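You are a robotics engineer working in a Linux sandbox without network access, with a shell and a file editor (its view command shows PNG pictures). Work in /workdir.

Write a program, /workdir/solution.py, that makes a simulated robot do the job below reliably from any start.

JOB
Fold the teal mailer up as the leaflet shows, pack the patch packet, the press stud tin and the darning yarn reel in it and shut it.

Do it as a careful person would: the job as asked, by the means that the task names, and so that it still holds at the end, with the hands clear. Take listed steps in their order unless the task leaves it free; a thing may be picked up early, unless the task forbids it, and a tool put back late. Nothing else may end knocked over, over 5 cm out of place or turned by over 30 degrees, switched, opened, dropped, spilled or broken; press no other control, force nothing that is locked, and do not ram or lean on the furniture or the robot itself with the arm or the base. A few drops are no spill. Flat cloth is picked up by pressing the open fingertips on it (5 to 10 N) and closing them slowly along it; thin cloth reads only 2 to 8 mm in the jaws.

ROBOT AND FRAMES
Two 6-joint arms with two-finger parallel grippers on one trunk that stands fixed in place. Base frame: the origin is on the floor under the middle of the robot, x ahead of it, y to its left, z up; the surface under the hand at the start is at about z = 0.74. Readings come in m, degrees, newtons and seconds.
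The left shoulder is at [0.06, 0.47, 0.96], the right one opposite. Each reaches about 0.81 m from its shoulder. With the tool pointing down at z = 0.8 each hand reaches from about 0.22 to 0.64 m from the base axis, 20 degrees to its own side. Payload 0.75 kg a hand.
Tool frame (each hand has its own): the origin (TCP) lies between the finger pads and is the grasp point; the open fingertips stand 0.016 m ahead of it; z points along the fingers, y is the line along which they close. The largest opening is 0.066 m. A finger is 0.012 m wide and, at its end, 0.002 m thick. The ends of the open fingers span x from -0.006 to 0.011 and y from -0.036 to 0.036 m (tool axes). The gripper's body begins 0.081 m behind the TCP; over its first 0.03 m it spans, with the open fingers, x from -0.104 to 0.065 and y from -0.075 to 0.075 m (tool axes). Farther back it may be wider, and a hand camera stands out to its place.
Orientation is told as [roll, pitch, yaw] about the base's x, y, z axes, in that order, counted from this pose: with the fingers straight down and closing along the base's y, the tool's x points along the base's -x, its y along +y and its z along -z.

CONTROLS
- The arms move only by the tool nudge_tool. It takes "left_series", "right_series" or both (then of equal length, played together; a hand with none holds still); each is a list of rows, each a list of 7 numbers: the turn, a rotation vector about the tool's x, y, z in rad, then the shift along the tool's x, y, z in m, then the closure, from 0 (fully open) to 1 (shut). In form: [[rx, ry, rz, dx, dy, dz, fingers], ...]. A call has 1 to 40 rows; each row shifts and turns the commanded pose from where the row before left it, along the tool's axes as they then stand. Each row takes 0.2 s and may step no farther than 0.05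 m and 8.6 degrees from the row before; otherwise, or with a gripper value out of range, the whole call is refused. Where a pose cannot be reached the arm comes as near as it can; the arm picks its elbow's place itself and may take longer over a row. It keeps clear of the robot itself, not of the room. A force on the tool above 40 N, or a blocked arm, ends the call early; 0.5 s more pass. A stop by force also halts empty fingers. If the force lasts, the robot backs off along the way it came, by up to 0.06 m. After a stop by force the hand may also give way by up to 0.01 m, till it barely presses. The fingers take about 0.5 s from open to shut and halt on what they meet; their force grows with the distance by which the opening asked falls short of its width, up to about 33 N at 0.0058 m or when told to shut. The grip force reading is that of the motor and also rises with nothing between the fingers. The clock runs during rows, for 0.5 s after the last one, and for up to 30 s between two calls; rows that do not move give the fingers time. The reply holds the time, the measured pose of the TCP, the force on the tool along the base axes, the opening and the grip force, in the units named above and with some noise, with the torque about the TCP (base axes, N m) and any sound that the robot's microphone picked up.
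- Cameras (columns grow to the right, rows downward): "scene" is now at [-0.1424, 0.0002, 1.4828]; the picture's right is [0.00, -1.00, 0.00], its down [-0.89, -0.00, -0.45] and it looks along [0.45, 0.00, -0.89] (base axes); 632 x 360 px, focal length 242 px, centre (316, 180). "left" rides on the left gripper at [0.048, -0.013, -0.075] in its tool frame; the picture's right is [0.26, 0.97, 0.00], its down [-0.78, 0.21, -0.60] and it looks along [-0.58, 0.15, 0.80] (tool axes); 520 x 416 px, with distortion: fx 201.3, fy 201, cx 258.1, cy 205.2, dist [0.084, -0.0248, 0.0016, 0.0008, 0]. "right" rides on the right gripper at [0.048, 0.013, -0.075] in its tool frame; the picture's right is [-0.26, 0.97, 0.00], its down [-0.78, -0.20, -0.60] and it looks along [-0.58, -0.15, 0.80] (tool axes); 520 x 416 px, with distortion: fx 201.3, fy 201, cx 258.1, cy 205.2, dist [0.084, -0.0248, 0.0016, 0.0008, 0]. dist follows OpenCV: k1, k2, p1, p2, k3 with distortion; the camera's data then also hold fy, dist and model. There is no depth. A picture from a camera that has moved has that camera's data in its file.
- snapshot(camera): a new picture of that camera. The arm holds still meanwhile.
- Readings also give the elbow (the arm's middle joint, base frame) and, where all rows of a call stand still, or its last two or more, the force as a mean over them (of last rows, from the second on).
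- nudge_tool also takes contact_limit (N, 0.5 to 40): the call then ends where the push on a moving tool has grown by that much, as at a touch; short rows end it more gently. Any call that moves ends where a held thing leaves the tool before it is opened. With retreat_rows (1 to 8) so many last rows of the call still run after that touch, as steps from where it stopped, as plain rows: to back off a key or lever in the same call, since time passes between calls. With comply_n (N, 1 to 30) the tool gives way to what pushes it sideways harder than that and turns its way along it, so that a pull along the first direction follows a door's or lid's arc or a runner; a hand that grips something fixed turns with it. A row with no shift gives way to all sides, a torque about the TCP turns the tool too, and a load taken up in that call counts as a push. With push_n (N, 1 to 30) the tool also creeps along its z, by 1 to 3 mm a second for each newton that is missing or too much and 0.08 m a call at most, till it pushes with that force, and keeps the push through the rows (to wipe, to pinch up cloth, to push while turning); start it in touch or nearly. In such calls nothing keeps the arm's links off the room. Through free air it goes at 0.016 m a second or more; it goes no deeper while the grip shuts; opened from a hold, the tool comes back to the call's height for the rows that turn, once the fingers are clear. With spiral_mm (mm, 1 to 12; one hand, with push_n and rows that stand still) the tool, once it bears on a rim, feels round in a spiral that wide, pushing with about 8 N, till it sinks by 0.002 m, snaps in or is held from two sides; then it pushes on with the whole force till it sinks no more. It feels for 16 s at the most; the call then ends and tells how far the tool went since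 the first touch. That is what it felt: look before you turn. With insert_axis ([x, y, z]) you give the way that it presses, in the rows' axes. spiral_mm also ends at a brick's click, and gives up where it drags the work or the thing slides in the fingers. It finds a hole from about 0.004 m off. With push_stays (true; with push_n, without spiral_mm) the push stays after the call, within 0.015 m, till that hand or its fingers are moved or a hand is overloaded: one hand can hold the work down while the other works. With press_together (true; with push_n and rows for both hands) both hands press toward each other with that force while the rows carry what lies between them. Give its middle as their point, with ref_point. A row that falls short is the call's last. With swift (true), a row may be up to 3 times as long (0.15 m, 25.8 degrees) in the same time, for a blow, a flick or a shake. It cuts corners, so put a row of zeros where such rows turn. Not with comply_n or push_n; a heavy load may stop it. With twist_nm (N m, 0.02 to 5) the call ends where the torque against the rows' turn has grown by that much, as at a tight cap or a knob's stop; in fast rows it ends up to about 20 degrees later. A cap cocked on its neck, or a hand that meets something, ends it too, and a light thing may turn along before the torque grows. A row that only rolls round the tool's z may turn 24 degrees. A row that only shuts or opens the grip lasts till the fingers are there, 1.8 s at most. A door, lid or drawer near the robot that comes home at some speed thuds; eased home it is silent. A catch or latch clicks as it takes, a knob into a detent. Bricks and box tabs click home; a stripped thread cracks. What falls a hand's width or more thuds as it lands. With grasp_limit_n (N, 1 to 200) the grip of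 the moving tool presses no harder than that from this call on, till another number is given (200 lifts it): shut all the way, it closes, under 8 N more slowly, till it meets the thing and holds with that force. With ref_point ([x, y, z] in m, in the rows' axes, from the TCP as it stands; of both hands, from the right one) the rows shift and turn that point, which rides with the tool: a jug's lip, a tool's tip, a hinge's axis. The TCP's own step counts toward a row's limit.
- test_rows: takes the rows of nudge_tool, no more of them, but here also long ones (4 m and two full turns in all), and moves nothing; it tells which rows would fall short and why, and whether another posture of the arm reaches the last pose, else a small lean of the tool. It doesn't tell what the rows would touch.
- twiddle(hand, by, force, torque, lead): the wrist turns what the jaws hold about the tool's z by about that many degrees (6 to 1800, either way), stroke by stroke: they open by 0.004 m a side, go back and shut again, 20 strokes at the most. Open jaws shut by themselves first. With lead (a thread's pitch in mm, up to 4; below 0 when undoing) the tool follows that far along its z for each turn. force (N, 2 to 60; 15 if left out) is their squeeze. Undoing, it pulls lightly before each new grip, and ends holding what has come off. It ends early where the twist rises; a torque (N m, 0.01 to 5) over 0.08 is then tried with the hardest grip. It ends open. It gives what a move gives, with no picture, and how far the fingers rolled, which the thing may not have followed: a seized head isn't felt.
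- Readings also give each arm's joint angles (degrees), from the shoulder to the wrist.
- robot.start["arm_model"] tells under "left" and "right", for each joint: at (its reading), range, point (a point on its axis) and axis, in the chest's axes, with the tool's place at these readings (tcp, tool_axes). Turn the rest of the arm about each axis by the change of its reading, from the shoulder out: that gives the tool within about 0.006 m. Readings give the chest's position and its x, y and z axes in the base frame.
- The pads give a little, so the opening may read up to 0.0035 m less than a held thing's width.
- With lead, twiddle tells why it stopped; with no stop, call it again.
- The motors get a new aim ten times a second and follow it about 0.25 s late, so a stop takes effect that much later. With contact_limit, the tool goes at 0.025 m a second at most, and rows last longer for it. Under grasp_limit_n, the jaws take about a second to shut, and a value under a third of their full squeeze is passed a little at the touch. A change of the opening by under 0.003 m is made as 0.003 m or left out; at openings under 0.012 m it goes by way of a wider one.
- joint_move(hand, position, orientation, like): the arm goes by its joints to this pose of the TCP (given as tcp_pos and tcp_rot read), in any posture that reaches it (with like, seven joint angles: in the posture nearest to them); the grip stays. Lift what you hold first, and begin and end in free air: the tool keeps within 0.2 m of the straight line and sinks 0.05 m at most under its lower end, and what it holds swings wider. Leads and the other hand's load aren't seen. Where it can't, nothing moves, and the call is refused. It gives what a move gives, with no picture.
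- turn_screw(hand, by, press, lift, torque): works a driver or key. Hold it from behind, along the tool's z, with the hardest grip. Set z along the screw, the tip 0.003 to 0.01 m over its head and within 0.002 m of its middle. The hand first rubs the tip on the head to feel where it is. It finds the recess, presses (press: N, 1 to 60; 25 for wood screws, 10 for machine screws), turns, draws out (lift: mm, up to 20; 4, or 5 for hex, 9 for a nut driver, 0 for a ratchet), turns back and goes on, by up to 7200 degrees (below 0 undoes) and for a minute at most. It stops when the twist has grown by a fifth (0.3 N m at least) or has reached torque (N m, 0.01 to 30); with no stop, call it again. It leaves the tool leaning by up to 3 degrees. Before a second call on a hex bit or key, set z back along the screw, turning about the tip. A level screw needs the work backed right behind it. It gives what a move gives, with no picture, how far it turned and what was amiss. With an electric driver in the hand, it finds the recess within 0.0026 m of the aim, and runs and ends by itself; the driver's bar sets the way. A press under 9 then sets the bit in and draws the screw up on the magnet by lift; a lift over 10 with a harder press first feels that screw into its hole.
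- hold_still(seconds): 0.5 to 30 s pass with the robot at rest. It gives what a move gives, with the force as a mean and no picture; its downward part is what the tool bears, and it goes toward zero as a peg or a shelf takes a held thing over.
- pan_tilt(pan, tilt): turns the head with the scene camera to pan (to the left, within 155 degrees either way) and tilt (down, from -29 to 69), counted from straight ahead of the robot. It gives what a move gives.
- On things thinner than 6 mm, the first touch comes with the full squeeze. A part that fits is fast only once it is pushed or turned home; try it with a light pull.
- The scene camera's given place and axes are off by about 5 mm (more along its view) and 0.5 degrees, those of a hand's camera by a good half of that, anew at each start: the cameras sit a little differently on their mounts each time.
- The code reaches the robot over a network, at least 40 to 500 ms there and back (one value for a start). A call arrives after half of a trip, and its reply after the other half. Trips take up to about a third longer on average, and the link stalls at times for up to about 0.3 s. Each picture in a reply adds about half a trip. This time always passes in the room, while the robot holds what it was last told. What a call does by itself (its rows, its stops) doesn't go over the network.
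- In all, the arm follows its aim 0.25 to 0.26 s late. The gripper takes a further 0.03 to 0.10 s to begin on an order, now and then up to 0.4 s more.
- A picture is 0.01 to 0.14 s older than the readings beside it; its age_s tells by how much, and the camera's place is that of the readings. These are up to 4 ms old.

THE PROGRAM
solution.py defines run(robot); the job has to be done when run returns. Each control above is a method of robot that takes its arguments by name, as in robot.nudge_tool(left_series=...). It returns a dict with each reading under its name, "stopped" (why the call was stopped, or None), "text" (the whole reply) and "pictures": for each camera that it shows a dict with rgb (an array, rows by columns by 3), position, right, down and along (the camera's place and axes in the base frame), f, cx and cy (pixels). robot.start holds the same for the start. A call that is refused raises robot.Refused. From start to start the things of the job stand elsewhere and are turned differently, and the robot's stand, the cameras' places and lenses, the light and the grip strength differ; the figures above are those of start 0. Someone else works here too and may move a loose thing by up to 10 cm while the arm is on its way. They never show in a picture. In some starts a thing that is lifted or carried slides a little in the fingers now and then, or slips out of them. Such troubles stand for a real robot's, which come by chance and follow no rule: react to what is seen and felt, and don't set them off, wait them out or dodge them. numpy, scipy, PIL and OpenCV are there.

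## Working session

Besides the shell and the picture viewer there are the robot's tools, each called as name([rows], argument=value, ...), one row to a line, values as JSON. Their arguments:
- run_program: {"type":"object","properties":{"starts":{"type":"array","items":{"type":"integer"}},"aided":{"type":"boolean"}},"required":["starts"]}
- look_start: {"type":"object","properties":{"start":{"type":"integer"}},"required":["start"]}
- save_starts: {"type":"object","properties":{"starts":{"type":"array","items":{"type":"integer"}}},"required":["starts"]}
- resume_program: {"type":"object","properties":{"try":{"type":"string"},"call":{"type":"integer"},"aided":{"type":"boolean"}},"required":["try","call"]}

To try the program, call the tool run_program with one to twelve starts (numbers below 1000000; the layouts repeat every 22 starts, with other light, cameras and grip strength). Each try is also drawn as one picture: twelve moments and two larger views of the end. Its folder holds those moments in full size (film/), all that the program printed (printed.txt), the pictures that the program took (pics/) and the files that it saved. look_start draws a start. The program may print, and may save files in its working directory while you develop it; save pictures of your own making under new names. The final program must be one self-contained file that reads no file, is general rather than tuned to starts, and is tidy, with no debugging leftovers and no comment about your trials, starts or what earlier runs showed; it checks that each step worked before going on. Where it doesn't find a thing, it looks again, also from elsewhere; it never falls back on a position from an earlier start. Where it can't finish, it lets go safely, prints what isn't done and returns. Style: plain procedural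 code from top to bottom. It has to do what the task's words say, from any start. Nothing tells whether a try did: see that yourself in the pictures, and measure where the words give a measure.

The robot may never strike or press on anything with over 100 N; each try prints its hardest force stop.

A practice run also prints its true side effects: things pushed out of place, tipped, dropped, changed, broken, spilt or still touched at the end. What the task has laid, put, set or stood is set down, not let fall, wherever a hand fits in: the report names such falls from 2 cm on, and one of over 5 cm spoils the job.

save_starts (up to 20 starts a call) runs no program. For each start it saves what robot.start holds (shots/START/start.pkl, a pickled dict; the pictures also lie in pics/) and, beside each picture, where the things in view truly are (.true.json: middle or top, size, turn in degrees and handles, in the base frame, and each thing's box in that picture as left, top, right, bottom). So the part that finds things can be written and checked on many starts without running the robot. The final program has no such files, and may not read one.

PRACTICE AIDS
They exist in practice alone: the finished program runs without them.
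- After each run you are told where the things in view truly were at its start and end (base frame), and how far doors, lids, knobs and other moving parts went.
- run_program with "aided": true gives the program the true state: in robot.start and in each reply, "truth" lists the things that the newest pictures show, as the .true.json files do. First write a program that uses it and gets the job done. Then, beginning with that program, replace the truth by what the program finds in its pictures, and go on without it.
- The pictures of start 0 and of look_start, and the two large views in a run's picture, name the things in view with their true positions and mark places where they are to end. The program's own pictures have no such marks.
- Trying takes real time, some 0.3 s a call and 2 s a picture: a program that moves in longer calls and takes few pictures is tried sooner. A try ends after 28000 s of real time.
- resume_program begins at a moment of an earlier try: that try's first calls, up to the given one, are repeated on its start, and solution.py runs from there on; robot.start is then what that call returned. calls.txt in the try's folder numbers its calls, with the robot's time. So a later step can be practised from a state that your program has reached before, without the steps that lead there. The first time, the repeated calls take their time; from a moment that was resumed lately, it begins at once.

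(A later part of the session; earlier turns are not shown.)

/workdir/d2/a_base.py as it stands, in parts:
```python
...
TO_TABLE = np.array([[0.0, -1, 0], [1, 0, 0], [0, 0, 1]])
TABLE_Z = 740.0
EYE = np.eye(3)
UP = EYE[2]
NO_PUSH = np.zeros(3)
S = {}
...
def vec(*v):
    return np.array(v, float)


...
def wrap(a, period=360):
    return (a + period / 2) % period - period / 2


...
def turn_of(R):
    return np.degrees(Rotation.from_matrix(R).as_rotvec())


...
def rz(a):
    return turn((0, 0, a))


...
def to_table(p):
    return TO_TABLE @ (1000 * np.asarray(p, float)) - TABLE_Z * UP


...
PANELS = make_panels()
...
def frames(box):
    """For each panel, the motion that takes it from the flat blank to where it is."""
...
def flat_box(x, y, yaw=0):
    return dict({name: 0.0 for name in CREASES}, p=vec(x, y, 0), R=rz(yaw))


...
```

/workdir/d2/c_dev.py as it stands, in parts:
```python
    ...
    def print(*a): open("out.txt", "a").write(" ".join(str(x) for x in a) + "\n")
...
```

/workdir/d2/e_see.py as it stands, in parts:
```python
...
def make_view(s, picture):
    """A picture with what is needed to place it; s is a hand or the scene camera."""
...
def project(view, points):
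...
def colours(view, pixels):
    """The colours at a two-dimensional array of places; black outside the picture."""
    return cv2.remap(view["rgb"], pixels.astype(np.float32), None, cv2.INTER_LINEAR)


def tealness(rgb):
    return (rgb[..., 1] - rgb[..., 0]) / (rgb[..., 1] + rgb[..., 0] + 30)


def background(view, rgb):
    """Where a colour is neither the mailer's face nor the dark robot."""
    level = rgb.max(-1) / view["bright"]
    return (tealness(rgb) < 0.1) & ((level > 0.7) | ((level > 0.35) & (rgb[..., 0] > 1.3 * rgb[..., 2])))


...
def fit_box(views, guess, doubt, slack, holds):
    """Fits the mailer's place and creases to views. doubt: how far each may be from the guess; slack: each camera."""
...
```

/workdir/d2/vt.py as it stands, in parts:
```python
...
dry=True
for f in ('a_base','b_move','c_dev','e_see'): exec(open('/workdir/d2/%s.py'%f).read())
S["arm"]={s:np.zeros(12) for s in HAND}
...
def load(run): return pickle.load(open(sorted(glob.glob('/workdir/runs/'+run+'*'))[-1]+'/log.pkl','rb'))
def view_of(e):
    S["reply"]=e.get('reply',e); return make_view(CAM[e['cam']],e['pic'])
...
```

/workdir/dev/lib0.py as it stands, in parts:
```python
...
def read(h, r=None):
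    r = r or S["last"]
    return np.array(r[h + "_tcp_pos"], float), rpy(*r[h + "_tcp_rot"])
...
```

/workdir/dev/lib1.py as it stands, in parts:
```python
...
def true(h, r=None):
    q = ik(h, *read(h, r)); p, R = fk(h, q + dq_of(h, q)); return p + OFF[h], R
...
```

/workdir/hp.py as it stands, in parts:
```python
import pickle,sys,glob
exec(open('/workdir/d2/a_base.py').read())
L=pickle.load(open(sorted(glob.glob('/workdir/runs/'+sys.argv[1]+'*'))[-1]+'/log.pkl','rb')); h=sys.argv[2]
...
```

View /workdir/v/a.png

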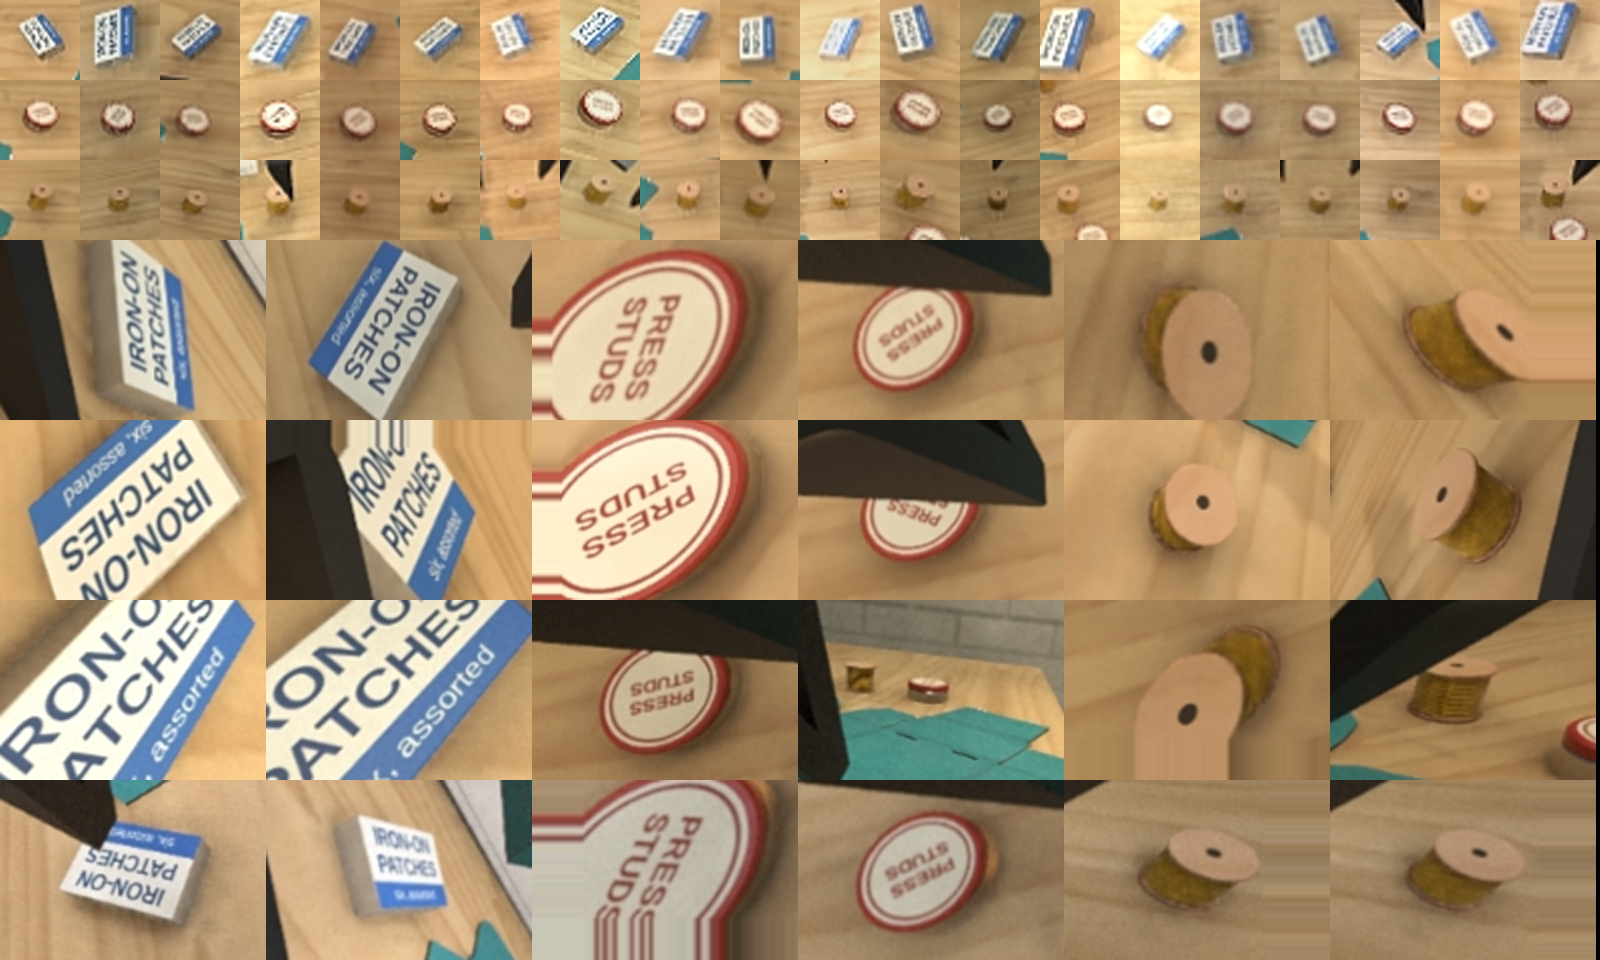

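```bash
cd /workdir && cat > /tmp/t8.py <<'E'
exec(open('/workdir/d2/vt.py').read())
N=("patch packet","press stud tin","darning yarn reel"); H=(18,20,30)
def tint(view):
    L=np.log(view['rgb']+12); F=np.stack([L.mean(2),L[...,0]-L[...,1],L[...,1]-L[...,2]],-1)
    X,Y=np.meshgrid(np.arange(-450,451,10.),np.arange(240,640,10.)); uv=project(view,np.stack([X,Y,0*X],-1)); rgb=colours(view,uv); ok=background(view,rgb)&(rgb[...,0]>1.2*rgb[...,2])
    return F-np.median(cv2.remap(F,uv.astype(np.float32),None,cv2.INTER_LINEAR)[ok],0)
ims=[]
for run in ('035_start0','035_start6','035_start13','035_start17'):
    L=load(run); S.update(pickle.load(open('dev/cal2.pkl','rb'))[run]); b=fit_box([view_of(L[0])],L[0]['true'],np.r_[4,4,.01,.01,.01,2,[.01]*16],[np.full(6,.01)],[])[0]; T=L[0]['true']; G=b['R']@T['R'].T; row=[]
    for n,h in zip(N,H):
        t=[t for t in L[0]['truth'] if t['name']==n][0]; p=b['p']+G@(to_table(t['centre'])-T['p']); p[2]=h; R=G@rz(t['yaw']); acc=0; wt=0; ac2=0
        g=np.arange(-45,45,.5); X,Y=np.meshgrid(g,g); P=np.stack([X,Y,0*X],-1)@R.T+p
        for e in L[1:41]:
            v=view_of(e); u=project(v,P); c=colours(v,u)
            if c[50:130,50:130].max(2).min()>35 and (v['c'][2]-h)/np.linalg.norm(v['c']-p)>.45: w=np.linalg.norm(v['c']-p)**-4; acc=acc+w*cv2.remap(tint(v),u.astype(np.float32),None,1); ac2=ac2+w*c; wt+=w
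        if not wt: row.append(np.zeros((180,180,3),np.uint8)); continue
        A=acc/wt; row.append((ac2/wt).astype(np.uint8)); r=np.hypot(X,Y); f=lambda m:np.round(np.median(A[m],0).astype(float),2).tolist()
        if h==18: print(n,[(y,f((abs(X)<30)&(abs(Y-y)<2))) for y in (-18,-12,-6,0,6,12,18)])
        if h==20: print(n,[(y,f(abs(r-y)<1)) for y in (5,15,19,21,23)])
        if h==30: k=np.argsort(A[...,2].ravel())[-150:]; print(n,[(y,f(abs(r-y)<1)) for y in (1,8,14)],A.reshape(-1,3)[k].mean(0).round(2).tolist())
    ims.append(np.vstack(row))
cv2.imwrite('v/a.png',cv2.resize(np.hstack(ims)[...,::-1],None,fx=1.5,fy=1.5))
E
python3 /tmp/t8.py
```

```text
patch packet [(-18, [-0.07, -0.2, -0.3]), (-12, [-0.06, -0.19, -0.29]), (-6, [-0.02, -0.19, -0.29]), (0, [-0.03, -0.19, -0.29]), (6, [-0.03, -0.18, -0.27]), (12, [-0.04, -0.19, -0.3]), (18, [-0.02, -0.19, -0.29])]
press stud tin [(5, [0.04, -0.02, -0.17]), (15, [0.27, -0.13, -0.18]), (19, [0.02, -0.0, -0.17]), (21, [-0.07, 0.07, -0.18]), (23, [-0.5, 0.27, -0.08])]
darning yarn reel [(1, [-0.65, 0.07, 0.02]), (8, [0.0, 0.03, -0.06]), (14, [-0.01, 0.03, -0.04])] [-0.66, 0.08, 0.65]
patch packet [(-18, [-0.05, -0.22, -0.34]), (-12, [-0.04, -0.23, -0.34]), (-6, [0.01, -0.23, -0.34]), (0, [-0.02, -0.22, -0.34]), (6, [0.02, -0.22, -0.32]), (12, [-0.01, -0.23, -0.35]), (18, [-0.0, -0.23, -0.34])]
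press stud tin [(5, [-0.05, -0.03, -0.16]), (15, [0.27, -0.14, -0.18]), (19, [-0.06, -0.02, -0.15]), (21, [-0.49, 0.02, -0.13]), (23, [-0.64, 0.06, -0.1])]
darning yarn reel [(1, [-0.96, 0.05, -0.01]), (8, [-0.11, 0.04, -0.04]), (14, [-0.12, 0.04, -0.04])] [-0.55, 0.07, 0.43]
patch packet [(-18, [0.05, -0.19, -0.31]), (-12, [0.12, -0.18, -0.3]), (-6, [0.13, -0.18, -0.3]), (0, [0.05, -0.19, -0.3]), (6, [0.09, -0.18, -0.29]), (12, [0.07, -0.19, -0.31]), (18, [0.09, -0.19, -0.31])]
press stud tin [(5, [0.02, -0.01, -0.18]), (15, [0.27, -0.14, -0.2]), (19, [-0.03, -0.01, -0.17]), (21, [-0.21, 0.07, -0.18]), (23, [-0.6, 0.24, -0.1])]
darning yarn reel [(1, [-0.15, 0.06, 0.0]), (8, [0.03, 0.02, -0.05]), (14, [0.02, 0.01, -0.03])] [-0.85, 0.12, 0.79]
patch packet [(-18, [0.01, -0.2, -0.3]), (-12, [0.05, -0.2, -0.3]), (-6, [0.08, -0.19, -0.29]), (0, [0.07, -0.19, -0.29]), (6, [0.1, -0.18, -0.28]), (12, [0.07, -0.2, -0.3]), (18, [0.05, -0.2, -0.3])]
press stud tin [(5, [-0.01, -0.0, -0.15]), (15, [0.23, -0.12, -0.15]), (19, [-0.02, 0.0, -0.15]), (21, [-0.04, 0.1, -0.15]), (23, [-0.43, 0.33, -0.05])]
darning yarn reel [(1, [-0.1, 0.05, -0.03]), (8, [0.02, 0.02, -0.05]), (14, [-0.01, 0.03, -0.03])] [-0.78, 0.13, 0.68]
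```

View /workdir/v/a.png

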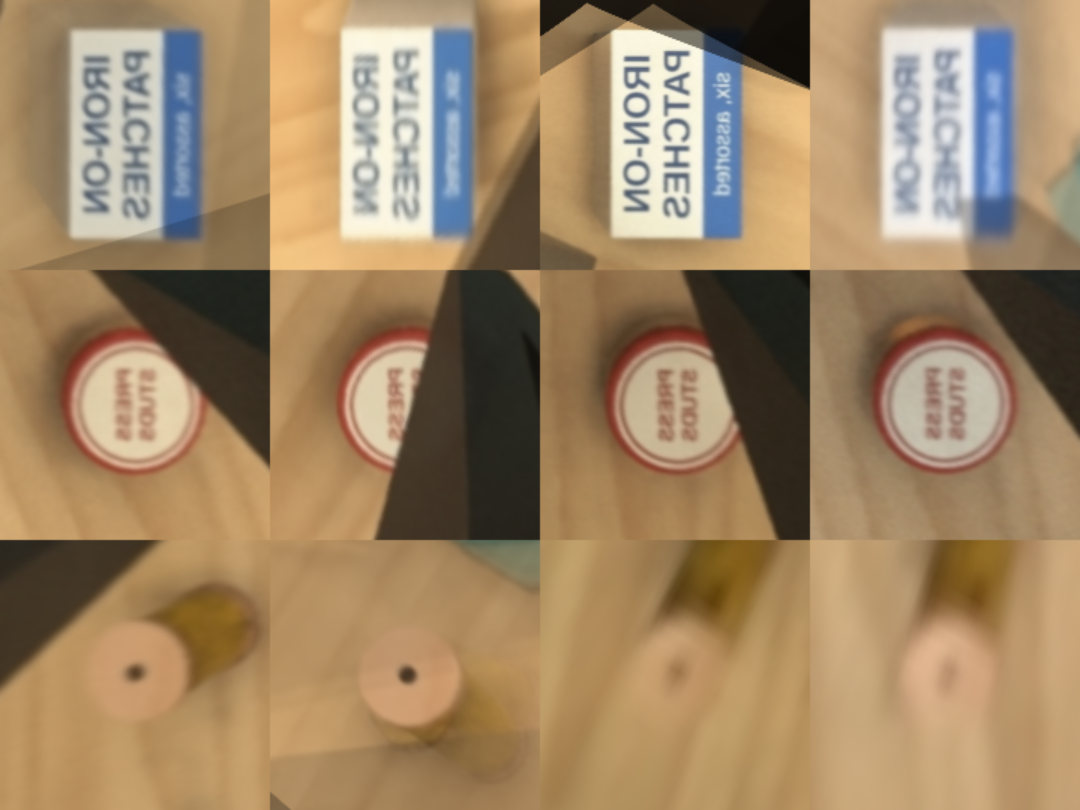

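```bash
cd /workdir && cat > d2/f_find.py <<'E'


def evidence(view):
    """For each pixel: 1 on teal, -1 where there is surely no mailer, 0 on the dark robot."""
    return ((tealness(view["rgb"]) > 0.14) * 1.0 - background(view, view["rgb"])).astype(np.float32)


def silhouette(view, box):
    mask = np.zeros(view["rgb"].shape[:2], np.float32)
    for k, (p0, R0) in enumerate(frames(box).values()):
        pixels = project(view, p0 + RIM[RIM_PANEL == k] @ R0.T)
        cv2.fillPoly(mask, [np.clip(8 * pixels, -2e4, 2e4).astype(np.int32)], 1, shift=3)
    return mask


def cover(view, box):
    """The share of teal in what shows of the place where the box is thought to be."""
    seen = silhouette(view, box) * evidence(view)
    return (seen > 0).sum() / (abs(seen).sum() + 30)


def on_level(view, pixel, z):
    """The point at height z that a pixel of the scene camera shows."""
    ray = view["R"] @ vec(*(pixel - view["centre"]) / view["f"], 1)
    return view["c"] + ray * (z - view["c"][2]) / ray[2]


def locate(view, box):
    """Seeks the mailer, in its present shape, all over the near part of the table in a scene view."""
    middle = box["p"] + vec(0, 0, 0.4 * max(p[2] + R[2] @ vec(*np.mean(PANELS[name][3], 0), 0) for name, (p, R) in frames(box).items()))
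    teal = np.pad(evidence(view), 50)
    for turns in (np.arange(-60, 61, 6), np.arange(-9, 10, 1.5)):
        tries = []
        for yaw in turns:
            turned = dict(box, R=rz(yaw) @ box["R"])
            _, score, _, at = cv2.minMaxLoc(cv2.matchTemplate(teal, silhouette(view, turned), cv2.TM_CCORR))
            tries.append((score, on_level(view, project(view, middle) + at - 50, middle[2]) - middle, turned))
        _, shift, box = max(tries, key=lambda t: t[0])
        box, middle = dict(box, p=box["p"] + shift), middle + shift
    return box


def scan(views, box, name, swing):
    """The box with one crease at the angle, within a swing of the present one, that suits the views best."""
    maps = [evidence(view) * (np.linalg.norm(box["p"] - view["c"]) / view["f"][0]) ** 2 for view in views]
    tries = [dict(box, **{name: box[name] + a}) for a in np.arange(-swing, swing + 1, 4) if -25 < box[name] + a < 175]
    return max(tries, key=lambda b: sum((silhouette(view, b) * m).sum() for view, m in zip(views, maps)) - 3 * abs(b[name] - box[name]))


# The things to pack: half length, half width and height. Their colours are told against the wood's.
PACKET, TIN, REEL = "patch packet", "press stud tin", "darning yarn reel"
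SIZE = {PACKET: (35, 22, 18), TIN: (24, 24, 20), REEL: (17, 17, 30)}
TINT = {name: vec(*t) for name, t in dict(paper=(0, -0.2, -0.3), blue=(-0.3, -0.55, -0.7), grey=(-0.3, -0.12, -0.18), cream=(0.15, -0.1, -0.17),
                                          red=(-0.6, 0.6, -0.08), flange=(0, 0.04, -0.06), hole=(-1, 0.05, 0), yarn=(-0.7, 0.1, 0.65)).items()}
TINT_WEIGHT = vec(0.3, 1.5, 1)


def tints(view):
    """Brightness, redness and yellowness of each pixel against the wood's; zero on the robot and the mailer."""
    rgb = view["rgb"]
    logs = np.log(rgb + 12)
    tint = np.stack([logs.mean(2), logs[..., 0] - logs[..., 1], logs[..., 1] - logs[..., 2]], -1)
    wood = background(view, rgb) & (rgb[..., 0] > 1.25 * rgb[..., 2]) & (rgb[..., 0] > 1.08 * rgb[..., 1])
    teal = cv2.dilate(((tealness(rgb) > 0.05) & (rgb[..., 2] < 1.12 * rgb[..., 1])).astype(np.uint8), np.ones((3, 3)))
    shown = np.clip((rgb.max(2) / view["bright"] - 0.3) / 0.15, 0, 1) * (1 - teal)
    return ((tint - np.median(tint[wood] if wood.any() else tint[0], 0)) * TINT_WEIGHT * shown[..., None]).astype(np.float32)


def portrait(name, yaw, lean, step):
    """How a thing looks when a picture is laid on the level of its top; lean is the shift for each mm of depth."""
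    length, width, height = SIZE[name]
    grid = np.stack(np.meshgrid(*[np.arange(-56, 57, step)] * 2), -1)
    picture = np.zeros((*grid.shape[:2], 3), np.float32)
    for depth in np.linspace(height, 0, 11):
        x, y = np.moveaxis((grid - lean * depth) @ rz(yaw)[:2, :2], -1, 0)
        r = np.hypot(x, y)
        if name == PACKET:
            inside = (abs(x) < length) & (abs(y) < width)
            parts = [(inside, "grey")] if depth else [(inside, "paper"), (inside & (y < -9.3), "blue")]
        elif name == TIN:
            parts = [(r < width, "red" if depth < 9 else "grey")] + [(r < 21.3, "cream")] * (depth == 0)
        else:
            parts = [(r < 15.5, "yarn")] if 3 <= depth < 28 else [(r < width, "flange"), (r < 2.6, "hole")]
        for where, colour in parts:
            picture[where] = TINT[colour] * TINT_WEIGHT
    return picture


def match(view, tint, name, centre, reach, step, yaws):
    """The score, place and turn of the best likeness to a thing within reach of a centre."""
    top = vec(*centre[:2], centre[2] + SIZE[name][2])
    X, Y = np.meshgrid(*(np.arange(-r - 56, r + 57, step) for r in reach))
    patch = cv2.remap(tint, project(view, top + np.stack([X, Y, 0 * X], -1)).astype(np.float32), None, cv2.INTER_LINEAR)
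    ray = view["c"] - top
    tries = []
    for yaw in yaws if name == PACKET else [0]:
        picture = portrait(name, yaw, ray[:2] / max(ray[2], 30), step)
        window = cv2.dilate(picture.any(2).astype(np.float32), np.ones((2 * int(6 / step) + 1,) * 2))
        picture = cv2.GaussianBlur(picture, (0, 0), 0.9 * np.linalg.norm(ray) / view["f"][0] / step)
        energy = (picture ** 2).sum()
        there = np.maximum(cv2.matchTemplate((patch ** 2).sum(2), window, cv2.TM_CCORR), 0)
        _, score, _, at = cv2.minMaxLoc(cv2.matchTemplate(patch, picture, cv2.TM_CCORR) / np.sqrt(energy * (there + 0.1 * energy)))
        tries.append((score, centre + vec(*(step * vec(*at) - reach), 0), yaw))
    return max(tries, key=lambda t: t[0])


def find_in(view, name, centre, reach):
    """A thing's place and turn in a view, or None."""
    tint = tints(view)
    _, p, yaw = match(view, tint, name, centre, reach, 2, np.arange(0, 360, 15))
    score, p, yaw = match(view, tint, name, p, (10, 10), 1, yaw + np.arange(-12, 13, 2))
    S["score"] = score
    return dict(p=p, yaw=wrap(yaw, 180)) if score > 0.6 else None
E
sed -i "s/'e_see'):/'e_see','f_find'):/" d2/vt.py
cat > /tmp/t9.py <<'E'
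exec(open('/workdir/d2/vt.py').read())
import json
for k in range(20):
    st=pickle.load(open('shots/%d/start.pkl'%k,'rb')); S['reply']=st; v=make_view(0,st['pictures']['scene']); T={t['name']:t for t in json.load(open('shots/%d/pics/000_scene.true.json'%k))['things']}; o=[]; t=time.time()
    b=locate(v,flat_box(0,350)); m=T['teal mailer']; o.append('%s %.0f %.2f'%((b['p']-to_table(m['centre']))[:2].round(),turn_of(b['R'])[2]-m['yaw']-90,cover(v,b))); t1=time.time()
    for n in SIZE:
        r=find_in(v,n,vec(0,440,0),(480,220)); o.append('%.2f '%S['score']+(str((r['p']-to_table(T[n]['centre']))[:2].round())+(' %.0f'%wrap(r['yaw']-T[n]['yaw']-90,180) if n==PACKET else '') if r and n in T else 'none'))
    print(k,' | '.join(o),'%.1f %.1f'%(t1-t,time.time()-t1))
for run in ('035_start0','035_start6','035_start13','035_start17'):
    L=load(run); S.update(pickle.load(open('dev/cal2.pkl','rb'))[run]); b=fit_box([view_of(L[0])],L[0]['true'],np.r_[4,4,.01,.01,.01,2,[.01]*16],[np.full(6,.01)],[])[0]; T=L[0]['true']; G=b['R']@T['R'].T
    for n in SIZE:
        t=[t for t in L[0]['truth'] if t['name']==n][0]; p=b['p']+G@(to_table(t['centre'])-T['p']); p[2]=0; o=[]
        for i,e in enumerate(L[:41]):
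            v=view_of(e); u=project(v,p)
            if i==0 or (u>10).all() and (u<[510,406]).all() and v['c'][2]/np.linalg.norm(v['c']-p)>.5:
                r=find_in(v,n,p*(1,1,0) if i else vec(0,440,0),(120,120) if i else (480,220)); o.append('%d:%.2f'%(i,S['score'])+(str((r['p']-p)[:2].round())+('%.0f'%wrap(r['yaw']-t['yaw']-90,180) if n==PACKET else '') if r else ''))
        print(run[4:],n[:5],' '.join(o))
E
OMP_NUM_THREADS=1 python3 /tmp/t9.py
```

```text
Traceback (most recent call last):
  File "/tmp/t9.py", line 7, in <module>
    r=find_in(v,n,vec(0,440,0),(480,220)); o.append('%.2f '%S['score']+(str((r['p']-to_table(T[n]['centre']))[:2].round())+(' %.0f'%wrap(r['yaw']-T[n]['yaw']-90,180) if n==PACKET else '') if r and n in T else 'none'))
  File "<string>", line 110, in find_in
  File "<string>", line 97, in match
  File "<string>", line 81, in portrait
TypeError: can't multiply sequence by non-int of type 'numpy.bool'
```

```bash
cd /workdir && sed -i 's/parts = \[(r < width, "red" if depth < 9 else "grey")\] + \[(r < 21.3, "cream")\] \* (depth == 0)/parts = [(r < width, "red" if depth < 9 else "grey"), (r < (0 if depth else 21.3), "cream")]/' d2/f_find.py; OMP_NUM_THREADS=1 python3 /tmp/t9.py
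```

```text
0 [2. 5.] -0 0.95 | 0.88 [2. 5.] 1 | 0.78 [1. 6.] | 0.89 [1. 6.] 0.4 0.9
1 [-5.  3.] -0 0.98 | 0.92 [-4.  6.] 0 | 0.81 [-3.  1.] | 0.88 [-2.  2.] 0.3 0.9
2 [-8. -4.] -1 0.94 | 0.91 [-6.  4.] -2 | 0.78 [-12.  -6.] | 0.87 [-11.  -8.] 0.4 0.9
3 [1. 1.] 0 0.98 | 0.93 [ 1. -1.] 1 | 0.80 [-1.  0.] | 0.87 [-3. -3.] 0.4 0.6
4 [-5. -4.] 0 0.97 | 0.59 none | 0.42 none | 0.76 [-8. -6.] 0.3 0.6
5 [-2. -2.] -1 0.96 | 0.90 [0. 0.] 0 | 0.77 [-2. -2.] | 0.88 [-1. -3.] 0.4 0.9
6 [-6.  7.] 0 0.98 | 0.64 [-11.  11.] 1 | 0.38 none | 0.77 [-4.  7.] 0.4 0.9
7 [-5. 14.] -0 0.98 | 0.73 [-6. 14.] 1 | 0.82 [-2. 15.] | 0.90 [-3. 18.] 0.3 0.9
8 [9. 4.] -0 0.98 | 0.91 [4. 7.] 1 | 0.76 [14.  2.] | 0.88 [14.  5.] 0.3 0.8
9 [-1. -4.] -0 0.96 | 0.75 [ 0. -3.] -1 | 0.72 [-3. -5.] | 0.87 [-3. -5.] 0.3 0.8
10 [0. 3.] -0 0.95 | 0.89 [1. 2.] 1 | 0.79 [2. 6.] | 0.88 [2. 5.] 0.3 0.8
11 [-7. 11.] 0 0.98 | 0.90 [-13.   8.] 1 | 0.79 [-6.  8.] | 0.87 [-7.  8.] 0.3 0.8
12 [1. 4.] 0 0.95 | 0.86 [0. 4.] 3 | 0.72 [-2.  3.] | 0.84 [-5.  3.] 0.3 0.9
13 [-15.   8.] 0 0.97 | 0.86 [-15.   7.] 0 | 0.66 [-15.   6.] | 0.84 [-17.   7.] 0.3 0.9
14 [ 4. -3.] -0 0.93 | 0.84 [4. 2.] -3 | 0.54 none | 0.82 [-3.  1.] 0.3 0.8
15 [-7.  2.] 0 0.97 | 0.91 [-9.  3.] 0 | 0.73 [-8.  1.] | 0.83 [-9.  1.] 0.3 0.9
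16 [ 2. -5.] 0 0.95 | 0.89 [-1. -3.] 1 | 0.72 [-1. -3.] | 0.82 [ 0. -2.] 0.3 0.8
17 [-2.  1.] 0 0.96 | 0.90 [-1.  0.] 2 | 0.80 [-3.  0.] | 0.88 [-3. -1.] 0.3 0.8
18 [-4.  3.] 1 0.97 | 0.89 [-7.  4.] 0 | 0.70 [-6.  1.] | 0.87 [-8.  1.] 0.3 0.8
19 [-10.  14.] -0 0.98 | 0.91 [-13.  15.] 0 | 0.79 [-7. 13.] | 0.87 [-7. 13.] 0.3 0.9
start0 patch 0:0.88[-0. -0.]-1 1:0.91[1. 0.]-1 2:0.60 11:0.89[0. 0.]-1 13:0.84[0. 0.]-1 14:0.90[0. 0.]1 15:0.92[0. 0.]-1 16:0.88[ 1. -2.]1 20:0.92[0. 0.]-1 21:0.51 29:0.88[0. 0.]-1 39:0.88[ 0. -1.]1 40:0.52
start0 press 0:0.78[-1. -1.] 9:0.73[1. 0.] 35:0.72[0. 0.] 36:0.78[0. 0.]
start0 darni 0:0.88[-1. -1.] 9:0.83[-2.  0.] 21:0.80[-1.  0.] 33:0.16 34:0.77[-1.  0.] 35:0.66[0. 0.] 40:0.80[-1.  0.]
start6 patch 0:0.60 1:0.88[0. 0.]-1 11:0.83[ 1. -2.]-1 13:0.59 14:0.85[ 1. -1.]-1 15:0.85[ 1. -1.]-1 20:0.88[0. 0.]-1 29:0.85[ 0. -1.]1
start6 press 0:0.36 9:0.54 35:0.76[-1. -1.] 36:0.58
start6 darni 0:0.76[-0. -1.] 9:0.81[0. 0.] 19:0.84[-3. -1.] 21:0.72[ 1. -1.] 22:0.28 31:0.70[ 0. -1.] 33:0.71[-1.  0.] 34:0.78[ 0. -1.] 35:0.68[-1.  0.] 36:0.70[0. 0.] 40:0.78[0. 0.]
start13 patch 0:0.89[-1.  1.]0 2:0.83[1. 1.]0 11:0.79[0. 0.]0 13:0.83[0. 0.]0 14:0.89[ 0. -1.]0 15:0.59 16:0.90[ 0. -1.]0 17:0.68[  71. -118.]-66 21:0.82[ 0. -2.]-2 23:0.50 29:0.70[   8. -118.]-66 37:0.68[ 112. -114.]-66 39:0.88[0. 0.]0 40:0.84[ 0. -1.]-2
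start13 press 0:0.76[ 0. -1.] 9:0.70[2. 0.] 35:0.61[ 0. -1.] 36:0.75[ 0. -1.]
start13 darni 0:0.87[-0. -0.] 33:0.34 36:0.73[-1.  0.]
start17 patch 0:0.90[-0.  0.]2 1:0.61[ 57. 127.]-66 11:0.91[ 0. -1.]0 13:0.92[ 0. -1.]0 14:0.92[ 0. -1.]0 15:0.84[-1. -2.]0 20:0.60[ 60. 127.]-66 21:0.70[ -4. 130.]-54 29:0.91[ 0. -1.]0 39:0.90[-1. -1.]0 40:0.70[ -4. 130.]-54
start17 press 0:0.80[-1. -0.] 35:0.64[-1.  0.] 36:0.82[0. 0.]
start17 darni 0:0.89[-0. -1.] 9:0.83[-3. -1.] 21:0.79[-1.  0.] 33:0.22 34:0.73[-1. -2.] 40:0.79[-1.  0.]
```

```bash
cd /workdir && python3 - <<'E'
s=open('d2/f_find.py').read()
a=s.index("def tints(view):"); b=s.index("def portrait(")
s=s[:a]+'''def tints(view):
    """Brightness, redness and yellowness of each pixel against the wood's; zero on the robot and the mailer."""
    def tint(rgb):
        logs = np.log(rgb + 12)
        return np.stack([logs.mean(-1), logs[..., 0] - logs[..., 1], logs[..., 1] - logs[..., 2]], -1)
    rgb = view["rgb"]
    X, Y = np.meshgrid(np.arange(-500, 501, 10.0), np.arange(240, 660, 10.0))
    table = colours(view, project(view, np.stack([X, Y, 0 * X], -1)))
    wood = tint(table[background(view, table)])
    teal = cv2.dilate(((tealness(rgb) > 0.05) & (rgb[..., 2] < 1.12 * rgb[..., 1])).astype(np.uint8), np.ones((3, 3)))
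    shown = np.clip((rgb.max(2) / view["bright"] - 0.3) / 0.15, 0, 1) * (1 - teal)
    return ((tint(rgb) - (np.median(wood, 0) if len(wood) else 0)) * TINT_WEIGHT * shown[..., None]).astype(np.float32)


'''+s[b:]
s=s.replace('''    patch = cv2.remap(tint, project(view, top + np.stack([X, Y, 0 * X], -1)).astype(np.float32), None, cv2.INTER_LINEAR)
''','''    points = top + np.stack([X, Y, 0 * X], -1)
    patch = cv2.remap(tint, project(view, points).astype(np.float32), None, cv2.INTER_LINEAR)
    below = view["c"][1] + (points[..., 1] - view["c"][1]) * view["c"][2] / max(view["c"][2] - top[2], 30)
    patch[(below < TABLE_EDGE + 8) | (below > 690)] = 0
''')
open('d2/f_find.py','w').write(s)
s=open('d2/a_base.py').read().replace("TABLE_Z = 740.0\n","TABLE_Z = 740.0\nTABLE_EDGE = 223.0\n"); open('d2/a_base.py','w').write(s)
E
OMP_NUM_THREADS=1 python3 /tmp/t9.py | sed 's/\[ *-\?[0-2]\. *-\?[0-2]\.\]//g' | cut -c1-200
```

```text
0 [2. 5.] -0 0.95 | 0.91 [2. 5.] 1 | 0.81 [1. 6.] | 0.88 [1. 6.] 0.3 0.8
1 [-5.  3.] -0 0.98 | 0.92 [-4.  6.] 0 | 0.81 [-3.  1.] | 0.88  0.3 0.8
2 [-8. -4.] -1 0.94 | 0.91 [-6.  4.] -2 | 0.79 [-12.  -6.] | 0.87 [-11.  -8.] 0.4 0.8
3  0 0.98 | 0.93  1 | 0.80  | 0.87 [-3. -3.] 0.4 0.8
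4 [-5. -4.] 0 0.97 | 0.91 [-9. -6.] 0 | 0.76 [-6. -6.] | 0.86 [-8. -6.] 0.3 0.7
5  -1 0.96 | 0.92  0 | 0.77  | 0.86 [-1. -3.] 0.3 0.7
6 [-6.  7.] 0 0.98 | 0.92 [-11.  10.] -1 | 0.68 [-4.  4.] | 0.88 [-4.  7.] 0.3 0.6
7 [-5. 14.] -0 0.98 | 0.73 [-6. 14.] 1 | 0.82 [-2. 15.] | 0.91 [-3. 18.] 0.2 0.6
8 [9. 4.] -0 0.98 | 0.92 [4. 7.] 1 | 0.76 [14.  2.] | 0.87 [14.  5.] 0.2 0.6
9 [-1. -4.] -0 0.96 | 0.79 [ 0. -3.] -1 | 0.78 [-3. -5.] | 0.86 [-3. -5.] 0.3 0.6
10 [0. 3.] -0 0.95 | 0.87  1 | 0.79 [2. 6.] | 0.85 [1. 5.] 0.3 0.6
11 [-7. 11.] 0 0.98 | 0.90 [-13.   8.] 1 | 0.79 [-6.  8.] | 0.87 [-7.  8.] 0.3 0.7
12 [1. 4.] 0 0.95 | 0.86 [0. 4.] 3 | 0.71 [-2.  3.] | 0.84 [-5.  3.] 0.3 0.7
13 [-15.   8.] 0 0.97 | 0.92 [-15.   7.] 0 | 0.76 [-15.   6.] | 0.87 [-17.   7.] 0.3 0.7
14 [ 4. -3.] -0 0.93 | 0.84 [4. 2.] -3 | 0.56 none | 0.83 [-3.  1.] 0.5 0.7
15 [-7.  2.] 0 0.97 | 0.91 [-9.  3.] 0 | 0.73 [-8.  1.] | 0.83 [-9.  1.] 0.3 0.7
16 [ 2. -5.] 0 0.95 | 0.90 [-1. -3.] 1 | 0.72 [-1. -3.] | 0.82  0.3 0.7
17  0 0.96 | 0.92  2 | 0.83 [-3.  0.] | 0.85 [-3. -1.] 0.3 0.6
18 [-4.  3.] 1 0.97 | 0.91 [-7.  4.] 0 | 0.69 [-6.  1.] | 0.87 [-8.  1.] 0.3 0.6
19 [-10.  14.] -0 0.98 | 0.92 [-13.  15.] 0 | 0.79 [-7. 13.] | 0.88 [-7. 13.] 0.2 0.7
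start0 patch 0:0.91-1 1:0.92-1 2:0.59 11:0.89-1 13:0.84-1 14:0.901 15:0.92-1 16:0.881 20:0.92-1 21:0.55 29:0.89-1 39:0.901 40:0.55
start0 press 0:0.82 9:0.73 35:0.72 36:0.78
start0 darni 0:0.89 9:0.82 21:0.79 33:0.18 34:0.77 35:0.62 40:0.79
start6 patch 0:0.911 1:0.88-1 11:0.84-1 13:0.60 14:0.86-1 15:0.86-1 20:0.89-1 29:0.871
start6 press 0:0.66 9:0.75 35:0.75 36:0.58
start6 darni 0:0.85 9:0.80 19:0.84[-3. -1.] 21:0.72 22:0.22 31:0.71 33:0.73 34:0.79 35:0.68 36:0.71 40:0.78
start13 patch 0:0.910 2:0.830 11:0.790 13:0.830 14:0.890 15:0.60 16:0.900 17:0.41 21:0.83-2 23:0.54 29:0.63[ 8. 30.]-55 37:0.32 39:0.890 40:0.850
start13 press 0:0.77 9:0.70 35:0.61 36:0.75
start13 darni 0:0.86 33:0.34 36:0.72
start17 patch 0:0.922 1:0.50 11:0.910 13:0.920 14:0.920 15:0.840 20:0.48 21:0.66[14.  3.]89 29:0.910 39:0.900 40:0.67[14.  3.]-89
start17 press 0:0.80 35:0.64 36:0.81
start17 darni 0:0.88 9:0.83[-3. -1.] 21:0.79 33:0.22 34:0.73 40:0.79
```

```bash
cd /workdir && ls && ls d2 && wc -l d2/*.py
```

```text
call.sh
d2
d2_old
dev
hp.py
lv.py
mk.sh
o.sh
oo.sh
pics
runs
sh.py
shots
solution.py
start0
tr.py
v
a_base.py
b_move.py
c_dev.py
d_steps.py
dry.py
e_see.py
f_find.py
q.py
r1.py
r10.py
r11.py
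r2.py
r3.py
r4.py
r5.py
r6.py
r7.py
r8.py
r9.py
t1.py
t2.py
vt.py
  189 d2/a_base.py
  170 d2/b_move.py
   58 d2/c_dev.py
  282 d2/d_steps.py
   91 d2/dry.py
  232 d2/e_see.py
  119 d2/f_find.py
    9 d2/q.py
   11 d2/r1.py
    4 d2/r10.py
   35 d2/r11.py
   29 d2/r2.py
   16 d2/r3.py
    6 d2/r4.py
   21 d2/r5.py
   22 d2/r6.py
   14 d2/r7.py
    5 d2/r8.py
   19 d2/r9.py
    9 d2/t1.py
    5 d2/t2.py
   25 d2/vt.py
 1371 total
```

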